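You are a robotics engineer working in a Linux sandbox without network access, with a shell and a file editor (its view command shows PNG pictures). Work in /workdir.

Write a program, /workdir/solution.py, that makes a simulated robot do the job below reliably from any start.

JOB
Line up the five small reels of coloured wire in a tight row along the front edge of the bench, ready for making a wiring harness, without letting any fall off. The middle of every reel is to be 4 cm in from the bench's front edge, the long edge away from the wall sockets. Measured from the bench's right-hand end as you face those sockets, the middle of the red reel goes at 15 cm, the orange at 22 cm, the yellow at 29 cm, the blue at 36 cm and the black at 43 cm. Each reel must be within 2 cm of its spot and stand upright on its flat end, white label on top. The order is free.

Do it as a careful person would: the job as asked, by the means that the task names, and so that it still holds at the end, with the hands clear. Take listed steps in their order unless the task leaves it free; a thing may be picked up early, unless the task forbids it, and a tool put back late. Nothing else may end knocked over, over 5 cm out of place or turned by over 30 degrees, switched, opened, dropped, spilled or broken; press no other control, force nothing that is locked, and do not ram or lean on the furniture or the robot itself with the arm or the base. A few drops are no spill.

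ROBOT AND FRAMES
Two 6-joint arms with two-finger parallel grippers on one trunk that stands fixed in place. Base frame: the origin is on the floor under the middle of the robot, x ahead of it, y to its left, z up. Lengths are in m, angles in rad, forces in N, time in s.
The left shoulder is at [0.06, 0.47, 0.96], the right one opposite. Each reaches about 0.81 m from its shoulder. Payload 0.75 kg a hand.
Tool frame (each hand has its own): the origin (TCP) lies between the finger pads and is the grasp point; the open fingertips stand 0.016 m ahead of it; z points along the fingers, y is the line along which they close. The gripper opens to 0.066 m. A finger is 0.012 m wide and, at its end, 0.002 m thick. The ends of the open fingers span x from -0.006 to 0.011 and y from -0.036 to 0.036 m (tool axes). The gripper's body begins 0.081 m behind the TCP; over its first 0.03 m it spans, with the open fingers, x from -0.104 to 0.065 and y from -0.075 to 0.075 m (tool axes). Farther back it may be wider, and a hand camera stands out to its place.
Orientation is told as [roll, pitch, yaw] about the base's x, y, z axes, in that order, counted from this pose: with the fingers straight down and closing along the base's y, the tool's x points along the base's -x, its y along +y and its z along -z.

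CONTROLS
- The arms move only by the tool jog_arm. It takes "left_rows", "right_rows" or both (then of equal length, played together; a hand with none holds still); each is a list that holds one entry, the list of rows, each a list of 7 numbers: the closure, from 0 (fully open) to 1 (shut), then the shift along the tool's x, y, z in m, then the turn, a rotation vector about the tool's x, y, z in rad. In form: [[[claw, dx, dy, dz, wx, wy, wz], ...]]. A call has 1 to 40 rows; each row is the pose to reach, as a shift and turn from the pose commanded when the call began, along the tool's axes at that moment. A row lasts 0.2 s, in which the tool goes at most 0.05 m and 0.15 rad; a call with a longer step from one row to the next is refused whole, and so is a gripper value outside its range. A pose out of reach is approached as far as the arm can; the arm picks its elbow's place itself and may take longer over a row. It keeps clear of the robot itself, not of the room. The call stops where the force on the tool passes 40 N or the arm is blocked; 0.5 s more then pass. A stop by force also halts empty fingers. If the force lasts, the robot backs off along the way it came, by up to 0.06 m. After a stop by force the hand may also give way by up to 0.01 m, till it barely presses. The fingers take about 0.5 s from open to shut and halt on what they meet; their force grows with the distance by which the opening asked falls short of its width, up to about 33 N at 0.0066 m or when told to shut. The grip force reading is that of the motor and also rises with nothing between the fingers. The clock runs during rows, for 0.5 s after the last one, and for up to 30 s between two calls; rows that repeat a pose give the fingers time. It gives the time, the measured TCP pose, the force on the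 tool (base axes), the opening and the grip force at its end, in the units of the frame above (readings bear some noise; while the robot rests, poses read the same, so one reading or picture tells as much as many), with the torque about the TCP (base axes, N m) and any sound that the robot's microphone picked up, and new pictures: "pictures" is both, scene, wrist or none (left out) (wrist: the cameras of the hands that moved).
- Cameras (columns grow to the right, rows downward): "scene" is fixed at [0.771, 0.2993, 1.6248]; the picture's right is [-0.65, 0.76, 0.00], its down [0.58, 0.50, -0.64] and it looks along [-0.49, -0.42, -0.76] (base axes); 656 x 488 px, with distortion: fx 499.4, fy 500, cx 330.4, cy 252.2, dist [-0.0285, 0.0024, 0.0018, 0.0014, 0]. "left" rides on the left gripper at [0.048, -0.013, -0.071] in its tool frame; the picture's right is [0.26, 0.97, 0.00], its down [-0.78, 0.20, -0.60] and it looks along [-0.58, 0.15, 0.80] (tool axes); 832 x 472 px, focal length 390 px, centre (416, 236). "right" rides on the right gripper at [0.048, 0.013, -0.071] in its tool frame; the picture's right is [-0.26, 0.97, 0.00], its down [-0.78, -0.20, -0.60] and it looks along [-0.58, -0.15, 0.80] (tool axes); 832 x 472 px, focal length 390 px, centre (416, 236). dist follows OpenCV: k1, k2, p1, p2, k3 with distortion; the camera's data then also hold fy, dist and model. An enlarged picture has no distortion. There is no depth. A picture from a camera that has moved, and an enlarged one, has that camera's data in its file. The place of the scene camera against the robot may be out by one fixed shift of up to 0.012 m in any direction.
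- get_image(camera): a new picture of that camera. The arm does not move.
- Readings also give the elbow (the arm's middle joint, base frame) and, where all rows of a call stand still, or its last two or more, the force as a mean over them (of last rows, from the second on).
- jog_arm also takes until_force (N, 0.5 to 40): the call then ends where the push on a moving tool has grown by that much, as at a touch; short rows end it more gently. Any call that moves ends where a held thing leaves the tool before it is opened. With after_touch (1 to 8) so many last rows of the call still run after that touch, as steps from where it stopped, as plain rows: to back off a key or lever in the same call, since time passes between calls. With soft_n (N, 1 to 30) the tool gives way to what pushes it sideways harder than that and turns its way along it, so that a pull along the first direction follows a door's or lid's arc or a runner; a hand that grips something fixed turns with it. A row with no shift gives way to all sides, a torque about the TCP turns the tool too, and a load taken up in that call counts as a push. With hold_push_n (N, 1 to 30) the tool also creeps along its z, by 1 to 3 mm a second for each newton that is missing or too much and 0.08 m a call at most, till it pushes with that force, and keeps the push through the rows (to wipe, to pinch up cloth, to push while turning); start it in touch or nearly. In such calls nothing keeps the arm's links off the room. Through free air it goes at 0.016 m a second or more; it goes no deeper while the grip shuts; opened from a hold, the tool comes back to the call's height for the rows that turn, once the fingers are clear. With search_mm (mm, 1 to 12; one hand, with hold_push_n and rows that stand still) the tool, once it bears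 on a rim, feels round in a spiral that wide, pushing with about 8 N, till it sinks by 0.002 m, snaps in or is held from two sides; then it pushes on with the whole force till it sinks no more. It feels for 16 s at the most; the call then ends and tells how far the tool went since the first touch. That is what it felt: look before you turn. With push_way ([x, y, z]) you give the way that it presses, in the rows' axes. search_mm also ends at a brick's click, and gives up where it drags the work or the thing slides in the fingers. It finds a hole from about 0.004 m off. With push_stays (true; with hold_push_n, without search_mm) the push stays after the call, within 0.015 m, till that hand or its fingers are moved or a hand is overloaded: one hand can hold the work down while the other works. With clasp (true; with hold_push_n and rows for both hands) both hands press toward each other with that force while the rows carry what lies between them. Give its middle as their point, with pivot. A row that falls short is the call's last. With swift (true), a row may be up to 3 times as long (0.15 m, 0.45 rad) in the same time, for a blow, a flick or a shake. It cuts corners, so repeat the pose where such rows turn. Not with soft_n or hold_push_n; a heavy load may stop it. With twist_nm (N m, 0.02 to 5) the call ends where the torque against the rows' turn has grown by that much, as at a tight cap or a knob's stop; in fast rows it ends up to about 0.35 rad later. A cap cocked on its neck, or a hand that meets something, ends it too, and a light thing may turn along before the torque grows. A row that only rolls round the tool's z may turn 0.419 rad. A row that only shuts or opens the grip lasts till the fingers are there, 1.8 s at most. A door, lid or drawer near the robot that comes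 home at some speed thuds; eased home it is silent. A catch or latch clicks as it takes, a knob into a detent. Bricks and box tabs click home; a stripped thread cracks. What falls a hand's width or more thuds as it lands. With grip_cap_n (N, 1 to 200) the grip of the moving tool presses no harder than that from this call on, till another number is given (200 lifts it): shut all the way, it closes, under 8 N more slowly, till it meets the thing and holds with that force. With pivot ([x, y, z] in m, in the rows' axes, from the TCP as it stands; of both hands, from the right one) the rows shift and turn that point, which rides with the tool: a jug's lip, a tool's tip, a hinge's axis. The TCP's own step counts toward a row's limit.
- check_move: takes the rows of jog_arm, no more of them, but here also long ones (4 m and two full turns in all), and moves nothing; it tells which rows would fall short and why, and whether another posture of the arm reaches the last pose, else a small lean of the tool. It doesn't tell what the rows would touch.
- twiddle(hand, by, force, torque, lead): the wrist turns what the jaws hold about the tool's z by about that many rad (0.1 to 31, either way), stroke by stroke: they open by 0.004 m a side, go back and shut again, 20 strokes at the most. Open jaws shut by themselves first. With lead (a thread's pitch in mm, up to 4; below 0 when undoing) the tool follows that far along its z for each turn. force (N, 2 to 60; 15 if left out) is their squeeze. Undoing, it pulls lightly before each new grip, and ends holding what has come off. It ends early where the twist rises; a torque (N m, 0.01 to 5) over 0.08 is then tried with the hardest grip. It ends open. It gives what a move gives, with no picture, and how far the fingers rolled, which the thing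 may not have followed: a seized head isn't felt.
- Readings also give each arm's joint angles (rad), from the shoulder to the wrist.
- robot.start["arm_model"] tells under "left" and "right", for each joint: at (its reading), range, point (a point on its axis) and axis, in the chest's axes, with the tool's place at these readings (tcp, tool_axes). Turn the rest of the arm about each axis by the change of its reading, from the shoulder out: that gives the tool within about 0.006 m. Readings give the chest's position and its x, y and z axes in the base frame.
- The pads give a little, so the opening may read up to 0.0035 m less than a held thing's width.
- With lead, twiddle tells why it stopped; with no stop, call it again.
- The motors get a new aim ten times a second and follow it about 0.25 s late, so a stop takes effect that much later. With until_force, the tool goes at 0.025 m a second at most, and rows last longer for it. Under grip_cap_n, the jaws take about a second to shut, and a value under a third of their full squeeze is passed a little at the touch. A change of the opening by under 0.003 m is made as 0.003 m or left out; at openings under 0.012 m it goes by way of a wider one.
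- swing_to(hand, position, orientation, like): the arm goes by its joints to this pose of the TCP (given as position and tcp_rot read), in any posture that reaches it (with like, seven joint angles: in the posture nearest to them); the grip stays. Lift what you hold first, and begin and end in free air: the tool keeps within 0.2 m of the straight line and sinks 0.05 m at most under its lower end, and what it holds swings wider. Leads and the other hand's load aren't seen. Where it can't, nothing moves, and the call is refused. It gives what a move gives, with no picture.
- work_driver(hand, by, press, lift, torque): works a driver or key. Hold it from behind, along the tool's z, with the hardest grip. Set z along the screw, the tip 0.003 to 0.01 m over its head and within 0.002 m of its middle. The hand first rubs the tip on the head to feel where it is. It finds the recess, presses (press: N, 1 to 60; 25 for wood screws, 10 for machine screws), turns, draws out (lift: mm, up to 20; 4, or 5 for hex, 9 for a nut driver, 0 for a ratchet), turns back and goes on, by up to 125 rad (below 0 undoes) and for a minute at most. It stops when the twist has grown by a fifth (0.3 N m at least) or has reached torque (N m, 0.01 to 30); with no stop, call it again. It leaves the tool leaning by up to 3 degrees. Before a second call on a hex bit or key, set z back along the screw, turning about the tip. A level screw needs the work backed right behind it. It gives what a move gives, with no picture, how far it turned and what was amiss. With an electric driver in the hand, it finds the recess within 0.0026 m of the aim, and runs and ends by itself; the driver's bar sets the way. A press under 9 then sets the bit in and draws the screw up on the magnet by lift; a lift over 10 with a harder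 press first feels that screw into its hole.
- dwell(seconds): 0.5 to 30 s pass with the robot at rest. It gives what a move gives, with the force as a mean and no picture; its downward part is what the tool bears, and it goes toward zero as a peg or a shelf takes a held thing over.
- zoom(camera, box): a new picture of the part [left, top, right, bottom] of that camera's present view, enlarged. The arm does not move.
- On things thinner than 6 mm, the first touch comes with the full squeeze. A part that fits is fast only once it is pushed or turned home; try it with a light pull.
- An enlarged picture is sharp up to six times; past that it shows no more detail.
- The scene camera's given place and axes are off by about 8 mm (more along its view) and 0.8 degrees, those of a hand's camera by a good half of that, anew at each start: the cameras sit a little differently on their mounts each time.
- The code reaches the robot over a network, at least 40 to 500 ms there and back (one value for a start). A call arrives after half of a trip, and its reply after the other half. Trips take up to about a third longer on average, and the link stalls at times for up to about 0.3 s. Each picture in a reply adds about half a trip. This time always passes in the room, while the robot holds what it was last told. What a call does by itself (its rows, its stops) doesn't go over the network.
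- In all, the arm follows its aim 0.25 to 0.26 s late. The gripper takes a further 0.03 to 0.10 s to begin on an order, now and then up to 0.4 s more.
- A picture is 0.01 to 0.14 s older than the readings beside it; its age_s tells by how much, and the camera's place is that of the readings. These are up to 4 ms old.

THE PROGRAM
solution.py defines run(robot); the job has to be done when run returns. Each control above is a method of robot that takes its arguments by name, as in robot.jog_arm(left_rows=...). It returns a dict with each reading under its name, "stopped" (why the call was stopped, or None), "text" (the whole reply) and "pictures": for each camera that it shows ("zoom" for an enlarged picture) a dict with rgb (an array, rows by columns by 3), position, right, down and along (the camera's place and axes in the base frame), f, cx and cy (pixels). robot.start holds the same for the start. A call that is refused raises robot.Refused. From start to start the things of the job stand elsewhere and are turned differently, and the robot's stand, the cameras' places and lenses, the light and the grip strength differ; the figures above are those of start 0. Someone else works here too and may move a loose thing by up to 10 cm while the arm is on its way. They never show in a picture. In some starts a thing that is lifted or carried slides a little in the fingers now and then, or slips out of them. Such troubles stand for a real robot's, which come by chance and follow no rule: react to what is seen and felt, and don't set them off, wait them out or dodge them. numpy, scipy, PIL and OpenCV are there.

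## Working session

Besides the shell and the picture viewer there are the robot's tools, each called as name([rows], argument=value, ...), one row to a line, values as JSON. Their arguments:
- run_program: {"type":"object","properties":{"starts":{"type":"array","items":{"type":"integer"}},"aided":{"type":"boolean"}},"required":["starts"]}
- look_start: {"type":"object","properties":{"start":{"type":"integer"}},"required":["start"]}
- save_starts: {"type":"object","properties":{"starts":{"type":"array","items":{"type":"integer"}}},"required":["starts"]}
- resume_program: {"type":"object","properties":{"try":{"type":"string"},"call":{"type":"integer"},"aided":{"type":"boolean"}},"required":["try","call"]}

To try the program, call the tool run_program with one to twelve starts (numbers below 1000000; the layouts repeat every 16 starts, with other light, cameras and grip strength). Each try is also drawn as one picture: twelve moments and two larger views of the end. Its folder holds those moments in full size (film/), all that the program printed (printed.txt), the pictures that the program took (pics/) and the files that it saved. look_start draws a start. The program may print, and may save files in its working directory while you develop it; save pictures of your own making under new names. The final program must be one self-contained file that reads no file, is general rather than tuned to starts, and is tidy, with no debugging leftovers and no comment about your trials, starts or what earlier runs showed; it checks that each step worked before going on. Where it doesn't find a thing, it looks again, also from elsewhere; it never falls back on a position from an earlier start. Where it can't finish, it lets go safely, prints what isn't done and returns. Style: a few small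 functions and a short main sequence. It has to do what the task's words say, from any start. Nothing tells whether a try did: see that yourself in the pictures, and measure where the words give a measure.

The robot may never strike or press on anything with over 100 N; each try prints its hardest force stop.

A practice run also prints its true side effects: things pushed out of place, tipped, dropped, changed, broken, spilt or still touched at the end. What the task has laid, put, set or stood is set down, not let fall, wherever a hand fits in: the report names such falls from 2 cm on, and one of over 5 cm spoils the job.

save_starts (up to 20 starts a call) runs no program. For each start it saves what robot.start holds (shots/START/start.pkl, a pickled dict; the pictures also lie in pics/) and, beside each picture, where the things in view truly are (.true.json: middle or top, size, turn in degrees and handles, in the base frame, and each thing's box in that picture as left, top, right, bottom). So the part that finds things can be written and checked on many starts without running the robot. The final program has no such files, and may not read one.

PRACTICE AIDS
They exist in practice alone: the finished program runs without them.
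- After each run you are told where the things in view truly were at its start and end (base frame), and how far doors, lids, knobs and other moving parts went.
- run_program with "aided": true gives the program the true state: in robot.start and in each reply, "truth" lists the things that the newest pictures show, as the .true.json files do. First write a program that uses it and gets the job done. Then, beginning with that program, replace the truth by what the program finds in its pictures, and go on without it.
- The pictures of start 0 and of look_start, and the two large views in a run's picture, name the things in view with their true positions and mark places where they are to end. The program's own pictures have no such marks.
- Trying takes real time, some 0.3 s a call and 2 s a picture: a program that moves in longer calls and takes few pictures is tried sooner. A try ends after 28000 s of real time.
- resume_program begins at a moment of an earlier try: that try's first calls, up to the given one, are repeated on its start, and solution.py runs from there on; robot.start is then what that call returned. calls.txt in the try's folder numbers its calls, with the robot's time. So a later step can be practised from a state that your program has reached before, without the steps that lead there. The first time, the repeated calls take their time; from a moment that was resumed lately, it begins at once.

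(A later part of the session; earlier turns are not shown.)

```bash
cd /workdir/runs/005_start1; ls . pics film; cat printed.txt; head -20 calls.txt
```

```text
.:
calls.txt
film
film.png
log.pkl
pics
printed.txt
solution.py

film:
00_0s.png
01_6s.png
02_11s.png
03_20s.png
04_25s.png
05_36s.png
06_39s.png
07_48s.png
08_53s.png
09_64s.png
10_69s.png
11_73s.png

pics:
000_left.json
000_left.png
000_right.json
000_right.png
000_scene.json
000_scene.png
004_scene.json
004_scene.png
005_right.json
005_right.png
009_right.json
009_right.png
011_right.json
011_right.png
011_scene.json
011_scene.png
031_right.json
031_right.png
032_right.json
032_right.png
034_scene.json
034_scene.png
035_left.json
035_left.png
039_left.json
039_left.png
041_left.json
041_left.png
041_scene.json
041_scene.png
061_left.json
061_left.png
062_left.json
062_left.png
064_scene.json
064_scene.png
[[0.495, -0.197, 0.815], [0.499, -0.108, 0.815], [0.52, 0.0, 0.815], [0.51, 0.11, 0.815], [0.48, 0.22, 0.815]]
park left t 2.7 asked [-181.4  125.1    5.1] err mm [ 2.4 -0.9  0.4] deg [-0.22 -0.52  0.77] F [5.7, -11.8, 4.8] w 0.0659 0.1 None
park right t 5.6 asked [-111.6 -125.3  -46.6] err mm [2.  2.4 0.2] deg [-0.48 -0.11 -0.54] F [5.4, 10.7, 6.2] w 0.0659 0.1 None
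time: 5.6
left_position: [0.1514, 0.2511, 1.0301]
left_tcp_rot: [0.009, -0.005, -1.18]
left_force: [3.5, -10.5, 5.2]
left_wrist_torque: [0.14, -0.04, 0.03]
left_grip_width: 0.0659
left_gripper_force: 0.1
left_joint angles: [1.182, -0.4, 0.0, 2.07, -0.009, 1.468, 0.003]
left_elbow: [0.036, 0.5271, 1.2591]
right_position: [0.152, -0.2476, 1.0302]
right_tcp_rot: [-0.005, 0.007, 1.173]
right_force: [5.4, 10.7, 6.2]
right_wrist_torque: [-0.3, 0.2, -0.03]
right_grip_width: 0.0659
right_gripper_force: 0.1
right_joint angles: [1.183, -0.38, 0.0, 2.054, -0.005, 1.477, 0.009]
right_elbow: [0.0391, -0.522, 1.2609]
right joints allow a turn about the tool's z of: [2.967, -2.967]
chest position: [-0.0001, -0.0002, 0.9601]
chest axes: [[1.0, 0.0, 0.0], [0.0, 1.0, 0.0], [0.0, 0.0, 1.0]]
hover right t 8.8 asked [347.  139.6 -95.2] err mm [-5.9 -1.3  1.8] deg [0.34 0.51 1.1 ] F [-14.2, -12.5, -2.3] w 0.0659 0.0 None
fix right t 10.0 asked [ 5.9  1.3 -1.8] err mm [ 0.4  0.1 -0.3] deg [ 0.47 -0.06 -0.37] F [-15.7, -13.2, -1.9] w 0.0659 0.1 None
fix right t 11.0 asked [-0.4 -0.1  0.3] err mm [2.3 0.4 0. ] deg [ 0.1  -0.21 -0.51] F [-16.0, -14.0, -3.3] w 0.0659 0.0 None
down right t 12.2 asked [ -2.3  -0.4 -50. ] err mm [2.3 1.7 6.7] deg [ 0.21 -0.42 -0.24] F [2.5, 1.9, 6.4] w 0.0659 0.1 None
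fix right t 13.4 asked [-2.3 -1.7 -6.7] err mm [ 0.1  0.8 -0.1] deg [-0.28 -0.    0.12] F [2.7, 1.9, 5.0] w 0.0659 0.1 None
down right t 14.4 asked [ -0.1  -0.8 -24.9] err mm [-0.9  1.5  0.8] deg [-0.03  0.2   0.64] F [3.1, 3.4, 5.8] w 0.0659 0.2 None
small right t 15.8 asked [ 3.9 -1.5 -0.8] err mm [-1.8  1.4 -0.7] deg [ 0.43 -0.09  0.35] F [-0.5, 0.3, 6.2] w 0.0659 0.1 None
small right t 16.8 asked [ 1.8 -1.4  0.7] err mm [-1.4 -1.4 -4.1] deg [-0.23  0.11  0.04] F [-15.0, -11.4, 0.2] w 0.0659 0.1 None
small right t 17.8 asked [1.4 1.4 4.1] err mm [-1.1 -1.8 -2.8] deg [-0.48  0.42 -0.19] F [-16.3, -11.5, 0.2] w 0.0659 0.1 None
small right t 18.9 asked [-1.9  1.8  2.8] err mm [ 3.  -1.  -3.2] deg [-0.07  0.17 -0.7 ] F [4.6, 3.4, 1.7] w 0.0659 0.1 None
small right t 19.9 asked [-3.   1.   3.2] err mm [ 0.1  0.1 -5.2] deg [-0.37  0.29 -0.07] F [12.3, 9.8, -0.7] w 0.0659 0.1 None
small right t 20.9 asked [-0.1 -0.1  5.2] err mm [-1.8 -0.2 -7. ] deg [-0.44  0.53  0.48] F [14.3, 12.9, -1.9] w 0.0659 0.1 None
small right t 21.9 asked [1.8 3.2 7. ] err mm [-1.6 -2.6 -4.8] deg [-0.35  0.68 -0.03] F [-2.5, -2.1, -7.2] w 0.0659 0.0 None
small right t 22.9 asked [1.6 2.6 4.8] err mm [-1.1 -0.6 -2.2] deg [-0.15  0.18 -0.2 ] F [3.7, 2.0, -7.6] w 0.0659 0.0 None
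small right t 24.0 asked [1.1 0.6 2.2] err mm [0.1 0.3 0.2] deg [ 0.04 -0.04 -0.2 ] F [-1.5, -1.6, -9.2] w 0.0659 0.0 None
small right t 25.0 asked [-0.1 -6.3 -0.2] err mm [1.3 4.5 4.9] deg [ 0.2  -0.66  0.38] F [16.7, 15.0, -2.3] w 0.0659 0.1 None
small right t 26.2 asked [-1.3 -4.5 -4.9] err mm [0.1 0.3 0.7] deg [ 0.02 -0.36  0.  ] F [15.0, 14.7, -2.9] w 0.0659 0.0 None
small right t 27.2 asked [-0.1 -0.3 -0.7] err mm [-0.5 -0.5  0.7] deg [0.42 0.42 0.3 ] F [4.3, 4.6, -5.5] w 0.0659 0.1 None
small right t 28.3 asked [0.5 3.5 3.3] err mm [ 0.  -3.4 -0.5] deg [-0.3   0.2  -0.36] F [-4.1, -4.5, -6.3] w 0.0659 0.0 None
small right t 29.4 asked [0.  3.4 0.5] err mm [0.4 0.1 3.5] deg [-0.05 -0.11 -0.24] F [-4.7, -4.9, -4.2] w 0.0659 0.1 None
small right t 30.4 asked [-0.4 -0.1 -3.5] err mm [2.1 2.8 4.6] deg [ 0.62 -0.75  0.2 ] F [12.9, 10.2, 0.8] w 0.0659 0.1 None
dwell [-0.0002 -0.0002 -0.0002]
again right t 34.2 asked [-1.9 -2.6 -8.4] err mm [1.3 2.3 7.8] deg [ 0.63 -0.59  0.24] F [7.1, 5.9, 1.9] w 0.0659 0.1 None
up right t 35.7 asked [-1.3 -2.3 97.2] err mm [ -3.5  -2.  -23.5] deg [-1.47  1.61 -0.13] F [-0.7, -0.4, -7.8] w 0.0659 0.0 None
park right t 38.7 asked [-345.5 -140.    88.5] err mm [3.1 1.  7.5] deg [ 1.14 -2.2  -0.05] F [5.9, 10.3, 4.2] w 0.0659 0.1 None
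hover left t 42.0 asked [ 369.  -252.7  -95. ] err mm [-6.  -1.4 -3.3] deg [ 0.39  0.66 -0.39] F [-19.7, 20.4, -4.8] w 0.0659 0.0 None
fix left t 43.3 asked [6.  1.4 3.3] err mm [ 1.9 -1.7  1.2] deg [-0.22  0.06  0.13] F [-23.6, 23.4, -4.9] w 0.0659 0.0 None
fix left t 44.3 asked [-1.9  1.7 -1.2] err mm [ 1.  -0.7 -5.6] deg [0.14 0.35 0.1 ] F [14.4, -14.8, 4.2] w 0.0659 0.1 None
down left t 45.6 asked [ -1.    0.7 -44.4] err mm [1.8 0.  9.5] deg [-0.16 -0.65  0.03] F [6.7, -6.9, 5.6] w 0.0659 0.0 None
fix left t 46.8 asked [-1.8  0.  -9.5] err mm [ 0.1 -0.2  2.1] deg [-0.28 -0.2   0.1 ] F [5.6, -5.1, 5.2] w 0.0659 0.1 None
down left t 47.8 asked [ -0.1   0.2 -27.1] err mm [ 0.1 -0.7  1.5] deg [-0.23 -0.01 -0.07] F [4.2, -5.4, 5.1] w 0.0659 0.1 None
small left t 49.1 asked [ 2.9  0.7 -1.5] err mm [-3.6  0.8 -6.5] deg [ 0.26  0.39 -0.05] F [-18.2, 17.2, 1.3] w 0.0659 0.0 None
small left t 50.1 asked [ 3.6 -0.8  6.5] err mm [ 0.2  0.2 -0.5] deg [ 0.25  0.24 -0.11] F [-22.3, 20.8, -0.9] w 0.0659 0.0 None
small left t 51.2 asked [-0.2 -0.2  0.5] err mm [ 0.4  0.1 -0.4] deg [ 0.25  0.24 -0.11] F [-15.5, 14.8, 1.5] w 0.0659 0.1 None
small left t 52.2 asked [-3.4 -0.1  0.4] err mm [ 2.1  0.4 -7.5] deg [ 0.13  0.2  -0.13] F [15.3, -14.4, 1.3] w 0.0659 0.0 None
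small left t 53.2 asked [-2.1 -0.4  7.5] err mm [-0.3  0.4 -9.6] deg [0.52 0.37 0.35] F [18.6, -17.5, -2.2] w 0.0659 0.0 None
small left t 54.4 asked [ 0.3 -0.4  9.6] err mm [-2.3  0.1 -5.6] deg [ 0.33  0.32 -0.22] F [23.4, -22.6, -2.2] w 0.0659 0.0 None
small left t 55.4 asked [2.3 2.9 5.6] err mm [-1.8 -1.1 -0.3] deg [ 0.23  0.01 -0.02] F [23.3, -23.0, -2.4] w 0.0659 0.1 None
small left t 56.5 asked [1.8 1.1 0.3] err mm [-0.2  0.6 -0.2] deg [ 0.26 -0.02  0.23] F [17.5, -19.2, -3.2] w 0.0659 0.1 None
small left t 57.6 asked [ 0.2 -0.6  0.2] err mm [0.9 0.9 0.4] deg [-0.22  0.14  0.27] F [20.2, -21.2, -2.7] w 0.0659 0.1 None
small left t 58.7 asked [-0.9 -6.9 -0.4] err mm [1.1 2.4 5.6] deg [-0.79 -0.42 -0.25] F [-10.3, 11.4, -6.4] w 0.0659 0.0 None
small left t 59.7 asked [-1.1 -2.4 -5.6] err mm [ 2.  -0.9 17.2] deg [-0.65 -0.98 -0.25] F [-19.6, 21.8, -0.4] w 0.0659 0.0 None
small left t 60.7 asked [ -2.    0.9 -17.2] err mm [ 1.3 -1.8  4.8] deg [-0.34 -0.55  0.21] F [-2.3, 2.6, 3.8] w 0.0659 0.1 None
small left t 61.8 asked [-1.3  4.8 -0.8] err mm [-1.2 -2.8 -6.1] deg [ 0.25  0.24 -0.05] F [4.1, -4.7, 1.5] w 0.0659 0.0 None
small left t 62.8 asked [1.2 2.8 6.1] err mm [ -2.4   1.2 -11.6] deg [ 0.68  1.02 -0.01] F [17.0, -17.4, 0.6] w 0.0659 0.1 None
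small left t 63.8 asked [ 2.4 -1.2 11.6] err mm [ -1.2   1.8 -11.5] deg [ 0.81  0.65 -0.11] F [17.1, -16.6, -4.3] w 0.0659 0.1 None
dwell [0.0003 0.0003 0.0008]
again left t 67.6 asked [ 0.9 -2.1  6.7] err mm [-0.1  1.5 -2. ] deg [ 0.4   0.25 -0.11] F [0.5, -0.7, -7.8] w 0.0659 0.0 None
up left t 69.2 asked [  0.1  -1.5 107. ] err mm [ 0.6  1.7 -0.6] deg [ 0.03 -0.11  0.46] F [-3.4, 5.3, -7.8] w 0.0659 0.1 None
park left t 72.6 asked [-370.6  248.3   65.6] err mm [-0.1 -0.1  5.9] deg [-2.25 -2.22 -0.11] F [5.1, -9.8, 5.3] w 0.0659 0.0 None
1 2.7 s jog_arm
2 5.6 s jog_arm
3 5.9 s get_image
4 8.8 s jog_arm
5 10.0 s jog_arm
6 11.0 s jog_arm
7 12.2 s jog_arm
8 13.4 s jog_arm
9 14.4 s jog_arm
10 15.8 s jog_arm
11 16.8 s jog_arm
12 17.8 s jog_arm
13 18.9 s jog_arm
14 19.9 s jog_arm
15 20.9 s jog_arm
16 21.9 s jog_arm
17 22.9 s jog_arm
18 24.0 s jog_arm
19 25.0 s jog_arm
20 26.2 s jog_arm
```

View /workdir/runs/005_start1/film.png

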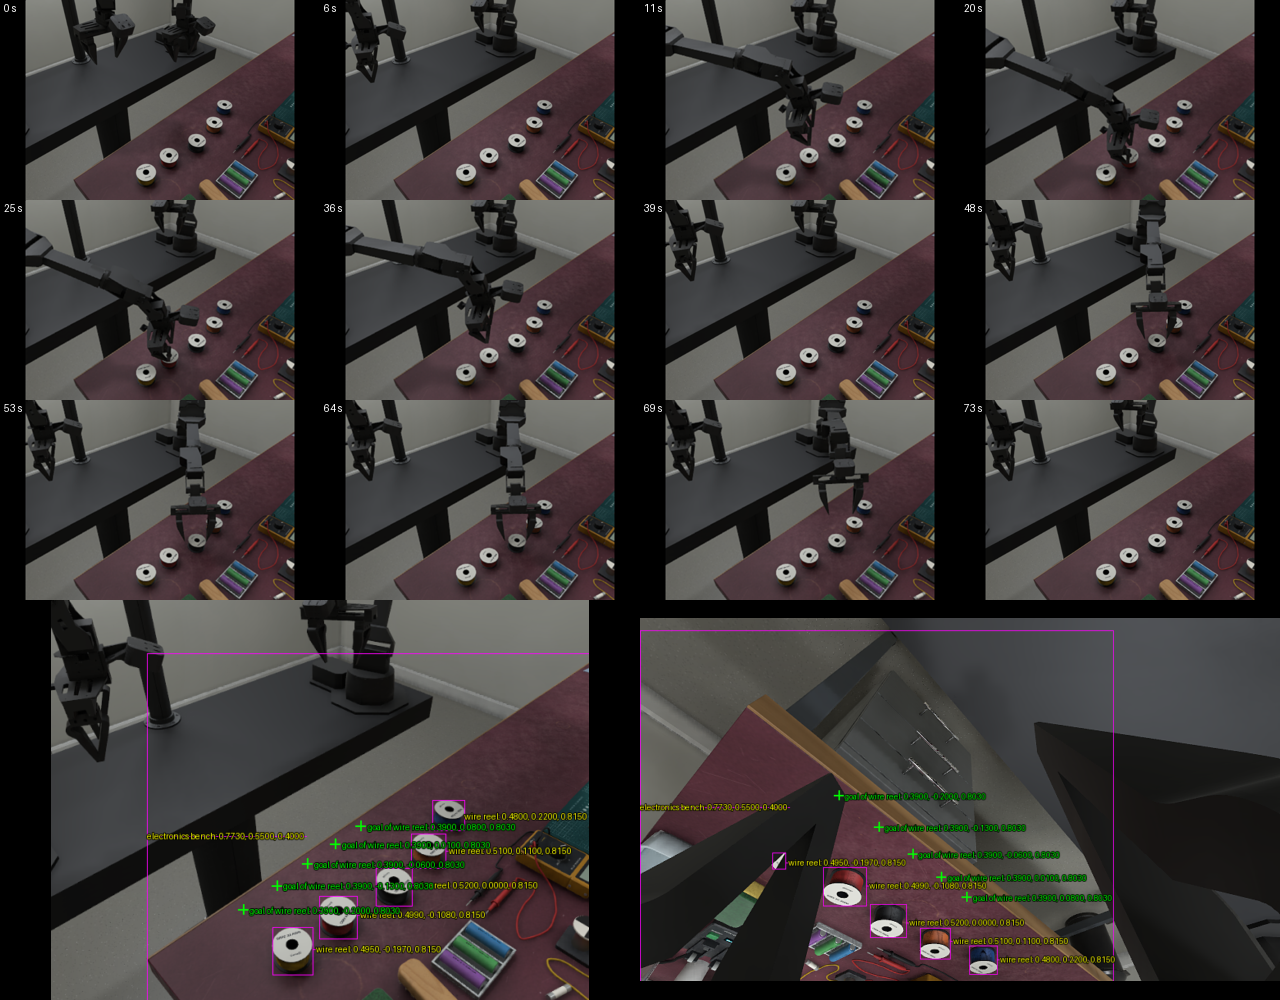

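```bash
cat > /workdir/solution.py <<'EOF'
import numpy as np, pickle
from scipy.spatial.transform import Rotation as Rot
np.set_printoptions(precision=4,suppress=True,linewidth=200)
DOWN=np.diag([-1.,1,-1])
SH={'left':np.array([.06,.47]),'right':np.array([.06,-.47])}
LOG=[]
def pose(r,h): return np.array(r[h+'_position']),Rot.from_euler('xyz',r[h+'_tcp_rot']).as_matrix()@DOWN
def att(h,p,lean):
    d=p[:2]-SH[h]; return Rot.from_euler('ZY',[np.arctan2(d[1],d[0]),-lean]).as_matrix()@DOWN
def run(robot):
    C={}
    rng=np.random.default_rng(0)
    def swing(h,p,lean):
        R=att(h,p,lean)
        r=robot.swing_to(hand=h,position=p.tolist(),orientation=Rot.from_matrix(R@DOWN).as_euler('xyz').tolist())
        C[h]=(p,R);LOG.append(('swing',h,p,R,r)); print(r['text'][:300])
    def move(h,p,lean,step=.04,hold=0,tag='move'):
        R=att(h,p,lean)
        p0,R0=C[h]; d=R0.T@(p-p0); w=Rot.from_matrix(R0.T@R).as_rotvec()
        n=int(max(1,np.ceil(max(np.linalg.norm(d)/step,np.linalg.norm(w)/.12))))
        rows=[[0,*(d*k/n),*(w*k/n)] for k in list(range(1,n+1))+[n]*hold]
        r=robot.jog_arm(**{h+'_rows':[np.array(rows).tolist()]}); C[h]=(p,R)
        LOG.append((tag,h,p,R,r))
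    LOG.append(('start',None,None,None,{k:v for k,v in robot.start.items() if k!='pictures'}))
    for h,s in (('left',1),('right',-1)):
        swing(h,np.array([.15,s*.25,1.03]),0)
    for h,s in (('left',1),('right',-1)):
        for c,lean in (([.39,s*.2,.91],.1),([.5,s*.02,.91],.5)):
            c=np.array(c); move(h,c,lean)
            for k in range(14):
                move(h,c+rng.uniform(-1,1,3)*(.025 if k<8 else .01),lean+rng.uniform(-.03,.03),step=.01 if k%2 else .04,hold=0)
            for k in range(8):
                move(h,c+[0,0,.02-.005*k],lean,tag='down')
            for k in range(8):
                move(h,c+[0,0,-.015+.005*k],lean,tag='up')
        swing(h,np.array([.15,s*.25,1.03]),0)
    pickle.dump(LOG,open('log.pkl','wb'))
EOF
```

```text
(no output)
```

run_program(starts=[1,2], aided=true)

```text
start 1: the program ran to its end; ended at 153 s after 128 calls; force stops 0; side effects: none; picture: runs/006_start1/film.png
truly, at the start (base frame, m): wire reel middle [0.499, -0.108, 0.815], turned -79.0 degrees; electronics bench middle [0.773, 0.55, 0.4], turned -90.0 degrees; wire reel middle [0.51, 0.11, 0.815], turned -90.0 degrees; wire reel middle [0.495, -0.197, 0.815], turned 66.0 degrees; wire reel middle [0.48, 0.22, 0.815], turned -90.0 degrees; wire reel middle [0.52, 0.0, 0.815], turned -90.0 degrees; meter probe middle [0.622, 0.112, 0.805], turned -90.0 degrees; probe lead middle [0.622, 0.255, 0.815]; meter probe middle [0.652, 0.112, 0.805], turned -90.0 degrees; multimeter dial middle [0.677, 0.25, 0.839], turned to 0.0 degrees (shut 0.0, open 120.0); lithium cell middle [0.68, 0.02, 0.812], turned -90.0 degrees; probe lead middle [0.693, 0.151, 0.809]; lithium cell middle [0.68, -0.014, 0.812], turned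 -90.0 degrees; multimeter middle [0.689, 0.25, 0.82], turned -90.0 degrees; cell tray middle [0.68, -0.015, 0.805], turned -90.0 degrees; lithium cell middle [0.68, -0.048, 0.812], turned -90.0 degrees
truly, at the end (base frame, m): wire reel middle [0.499, -0.108, 0.815], turned -79.0 degrees; electronics bench middle [0.773, 0.55, 0.4], turned -90.0 degrees; wire reel middle [0.51, 0.11, 0.815], turned -90.0 degrees; wire reel middle [0.495, -0.197, 0.815], turned 66.0 degrees; wire reel middle [0.48, 0.22, 0.815], turned -90.0 degrees; wire reel middle [0.52, 0.0, 0.815], turned -90.0 degrees
truly, parts that move: multimeter dial turns from 0 (shut) to 120 (open) degrees: 0 at the start, 0 to 0 on the way, 0 at the end; charge button slides from 0 (shut) to 3 (open) mm: -0 at the start, -0 to -0 on the way, -0 at the end
time: 1.8
left_position: [0.1514, 0.2489, 1.026]
left_tcp_rot: [0.0, 0.026, -1.173]
left_force: [5.9, -11.5, 6.7]
left_wrist_torque: [0.27, 0.1, 0.01]
left_grip_width: 0.0659
left_gripper_force: 0.1
left_joint angles: [1.178, -0.372, 0.0, 2.059, 0.0, 1.478, 0.003]
left_elbow: [0.04, 0.5188, 1.261]
r
time: 3.6
left_position: [0.151, 0.2494, 1.0256]
left_tcp_rot: [0.0, 0.021, -1.178]
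left_force: [5.2, -9.9, 5.8]
left_wrist_torque: [0.31, 0.18, 0.04]
left_grip_width: 0.0659
left_gripper_force: 0.1
left_joint angles: [1.18, -0.377, 0.0, 2.066, 0.0, 1.473, 0.002]
left_elbow: [0.039, 0.5211, 1.2611]

time: 78.7
left_position: [0.1518, 0.2471, 1.0256]
left_tcp_rot: [0.002, 0.014, -1.182]
left_force: [6.6, -11.9, 3.9]
left_wrist_torque: [-0.35, -0.16, -0.06]
left_grip_width: 0.0659
left_gripper_force: 0.1
left_joint angles: [1.182, -0.372, 0.0, 2.063, -0.002, 1.466, 0.0]
left_elbow: [0.04, 0.5201,
time: 152.9
left_position: [0.15, 0.2503, 1.0261]
left_tcp_rot: [0.002, 0.014, -1.182]
left_force: [-0.3, -0.3, -0.4]
left_wrist_torque: [0.04, -0.01, -0.01]
left_grip_width: 0.0659
left_gripper_force: 0.0
left_joint angles: [1.183, -0.386, 0.0, 2.072, -0.002, 1.471, 0.002]
left_elbow: [0.0379, 0.52

start 2: the program ran to its end; ended at 131 s after 128 calls; force stops 0; side effects: none; picture: runs/006_start2/film.png
truly, at the start (base frame, m): wire reel middle [0.46, -0.11, 0.815], turned -90.0 degrees; electronics bench middle [0.723, 0.55, 0.4], turned -90.0 degrees; wire reel middle [0.46, 0.11, 0.815], turned -90.0 degrees; wire reel middle [0.469, -0.219, 0.815], turned -156.0 degrees; wire reel middle [0.43, 0.22, 0.815], turned -90.0 degrees; wire reel middle [0.47, 0.0, 0.815], turned -90.0 degrees; sponge middle [0.615, -0.195, 0.816]; board brush middle [0.62, -0.115, 0.817], turned -10.0 degrees; lithium cell middle [0.63, -0.048, 0.812], turned -90.0 degrees; meter probe middle [0.572, 0.112, 0.805], turned -90.0 degrees; water dish middle [0.618, -0.3, 0.816], turned -90.0 degrees; lithium cell middle [0.63, -0.014, 0.812], turned -90.0 degrees; cell tray middle [0.63, -0.015, 0.805], turned -90.0 degrees; meter probe middle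 [0.602, 0.112, 0.805], turned -90.0 degrees; probe lead middle [0.572, 0.255, 0.815]; lithium cell middle [0.63, 0.02, 0.812], turned -90.0 degrees
truly, at the end (base frame, m): wire reel middle [0.46, -0.11, 0.815], turned -90.0 degrees; electronics bench middle [0.723, 0.55, 0.4], turned -90.0 degrees; wire reel middle [0.46, 0.11, 0.815], turned -90.0 degrees; wire reel middle [0.469, -0.219, 0.815], turned -156.0 degrees; wire reel middle [0.43, 0.22, 0.815], turned -90.0 degrees; wire reel middle [0.47, 0.0, 0.815], turned -90.0 degrees
truly, parts that move: charge button slides from 0 (shut) to 3 (open) mm: -0 at the start, -0 to -0 on the way, -0 at the end; multimeter dial turns from 0 (shut) to 120 (open) degrees: 0 at the start, 0 to 0 on the way, 0 at the end; test motor disc turns from 0 (shut) to 360 (open) degrees: -0 at the start, -0 to -0 on the way, -0 at the end; second sprung contact slides from 0 (shut) to 3 (open) mm: -0 at the start, -0 to -0 on the way, -0 at the end; first sprung contact slides from 0 (shut) to 3 (open) mm: -0 at the start, -0 to -0 on the way, -0 at the end
time: 1.8
left_position: [0.1518, 0.2481, 1.0252]
left_tcp_rot: [0.002, 0.028, -1.176]
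left_force: [6.6, -11.7, 5.6]
left_wrist_torque: [0.35, 0.06, 0.0]
left_grip_width: 0.0661
left_gripper_force: 0.0
left_joint angles: [1.18, -0.367, 0.0, 2.059, -0.002, 1.478, 0.002]
left_elbow: [0.0399, 0.518, 1.
time: 3.5
left_position: [0.1512, 0.2488, 1.0249]
left_tcp_rot: [0.002, 0.03, -1.178]
left_force: [6.2, -12.0, 4.8]
left_wrist_torque: [0.32, 0.07, -0.01]
left_grip_width: 0.0661
left_gripper_force: 0.1
left_joint angles: [1.18, -0.368, 0.0, 2.063, -0.002, 1.478, 0.002]
left_elbow: [0.0401, 0.5191, 
time: 67.7
left_position: [0.1523, 0.2468, 1.025]
left_tcp_rot: [0.0, 0.016, -1.176]
left_force: [6.8, -13.1, 4.0]
left_wrist_torque: [-0.36, -0.1, 0.04]
left_grip_width: 0.0661
left_gripper_force: 0.0
left_joint angles: [1.18, -0.37, 0.0, 2.063, 0.0, 1.466, 0.003]
left_elbow: [0.0399, 0.519, 1.2611
time: 130.8
left_position: [0.1498, 0.2507, 1.0259]
left_tcp_rot: [0.001, 0.014, -1.183]
left_force: [-0.6, -1.4, -0.8]
left_wrist_torque: [-0.2, -0.07, 0.01]
left_grip_width: 0.0661
left_gripper_force: 0.1
left_joint angles: [1.183, -0.387, 0.0, 2.073, -0.002, 1.47, -0.002]
left_elbow: [0.038, 0.52
```

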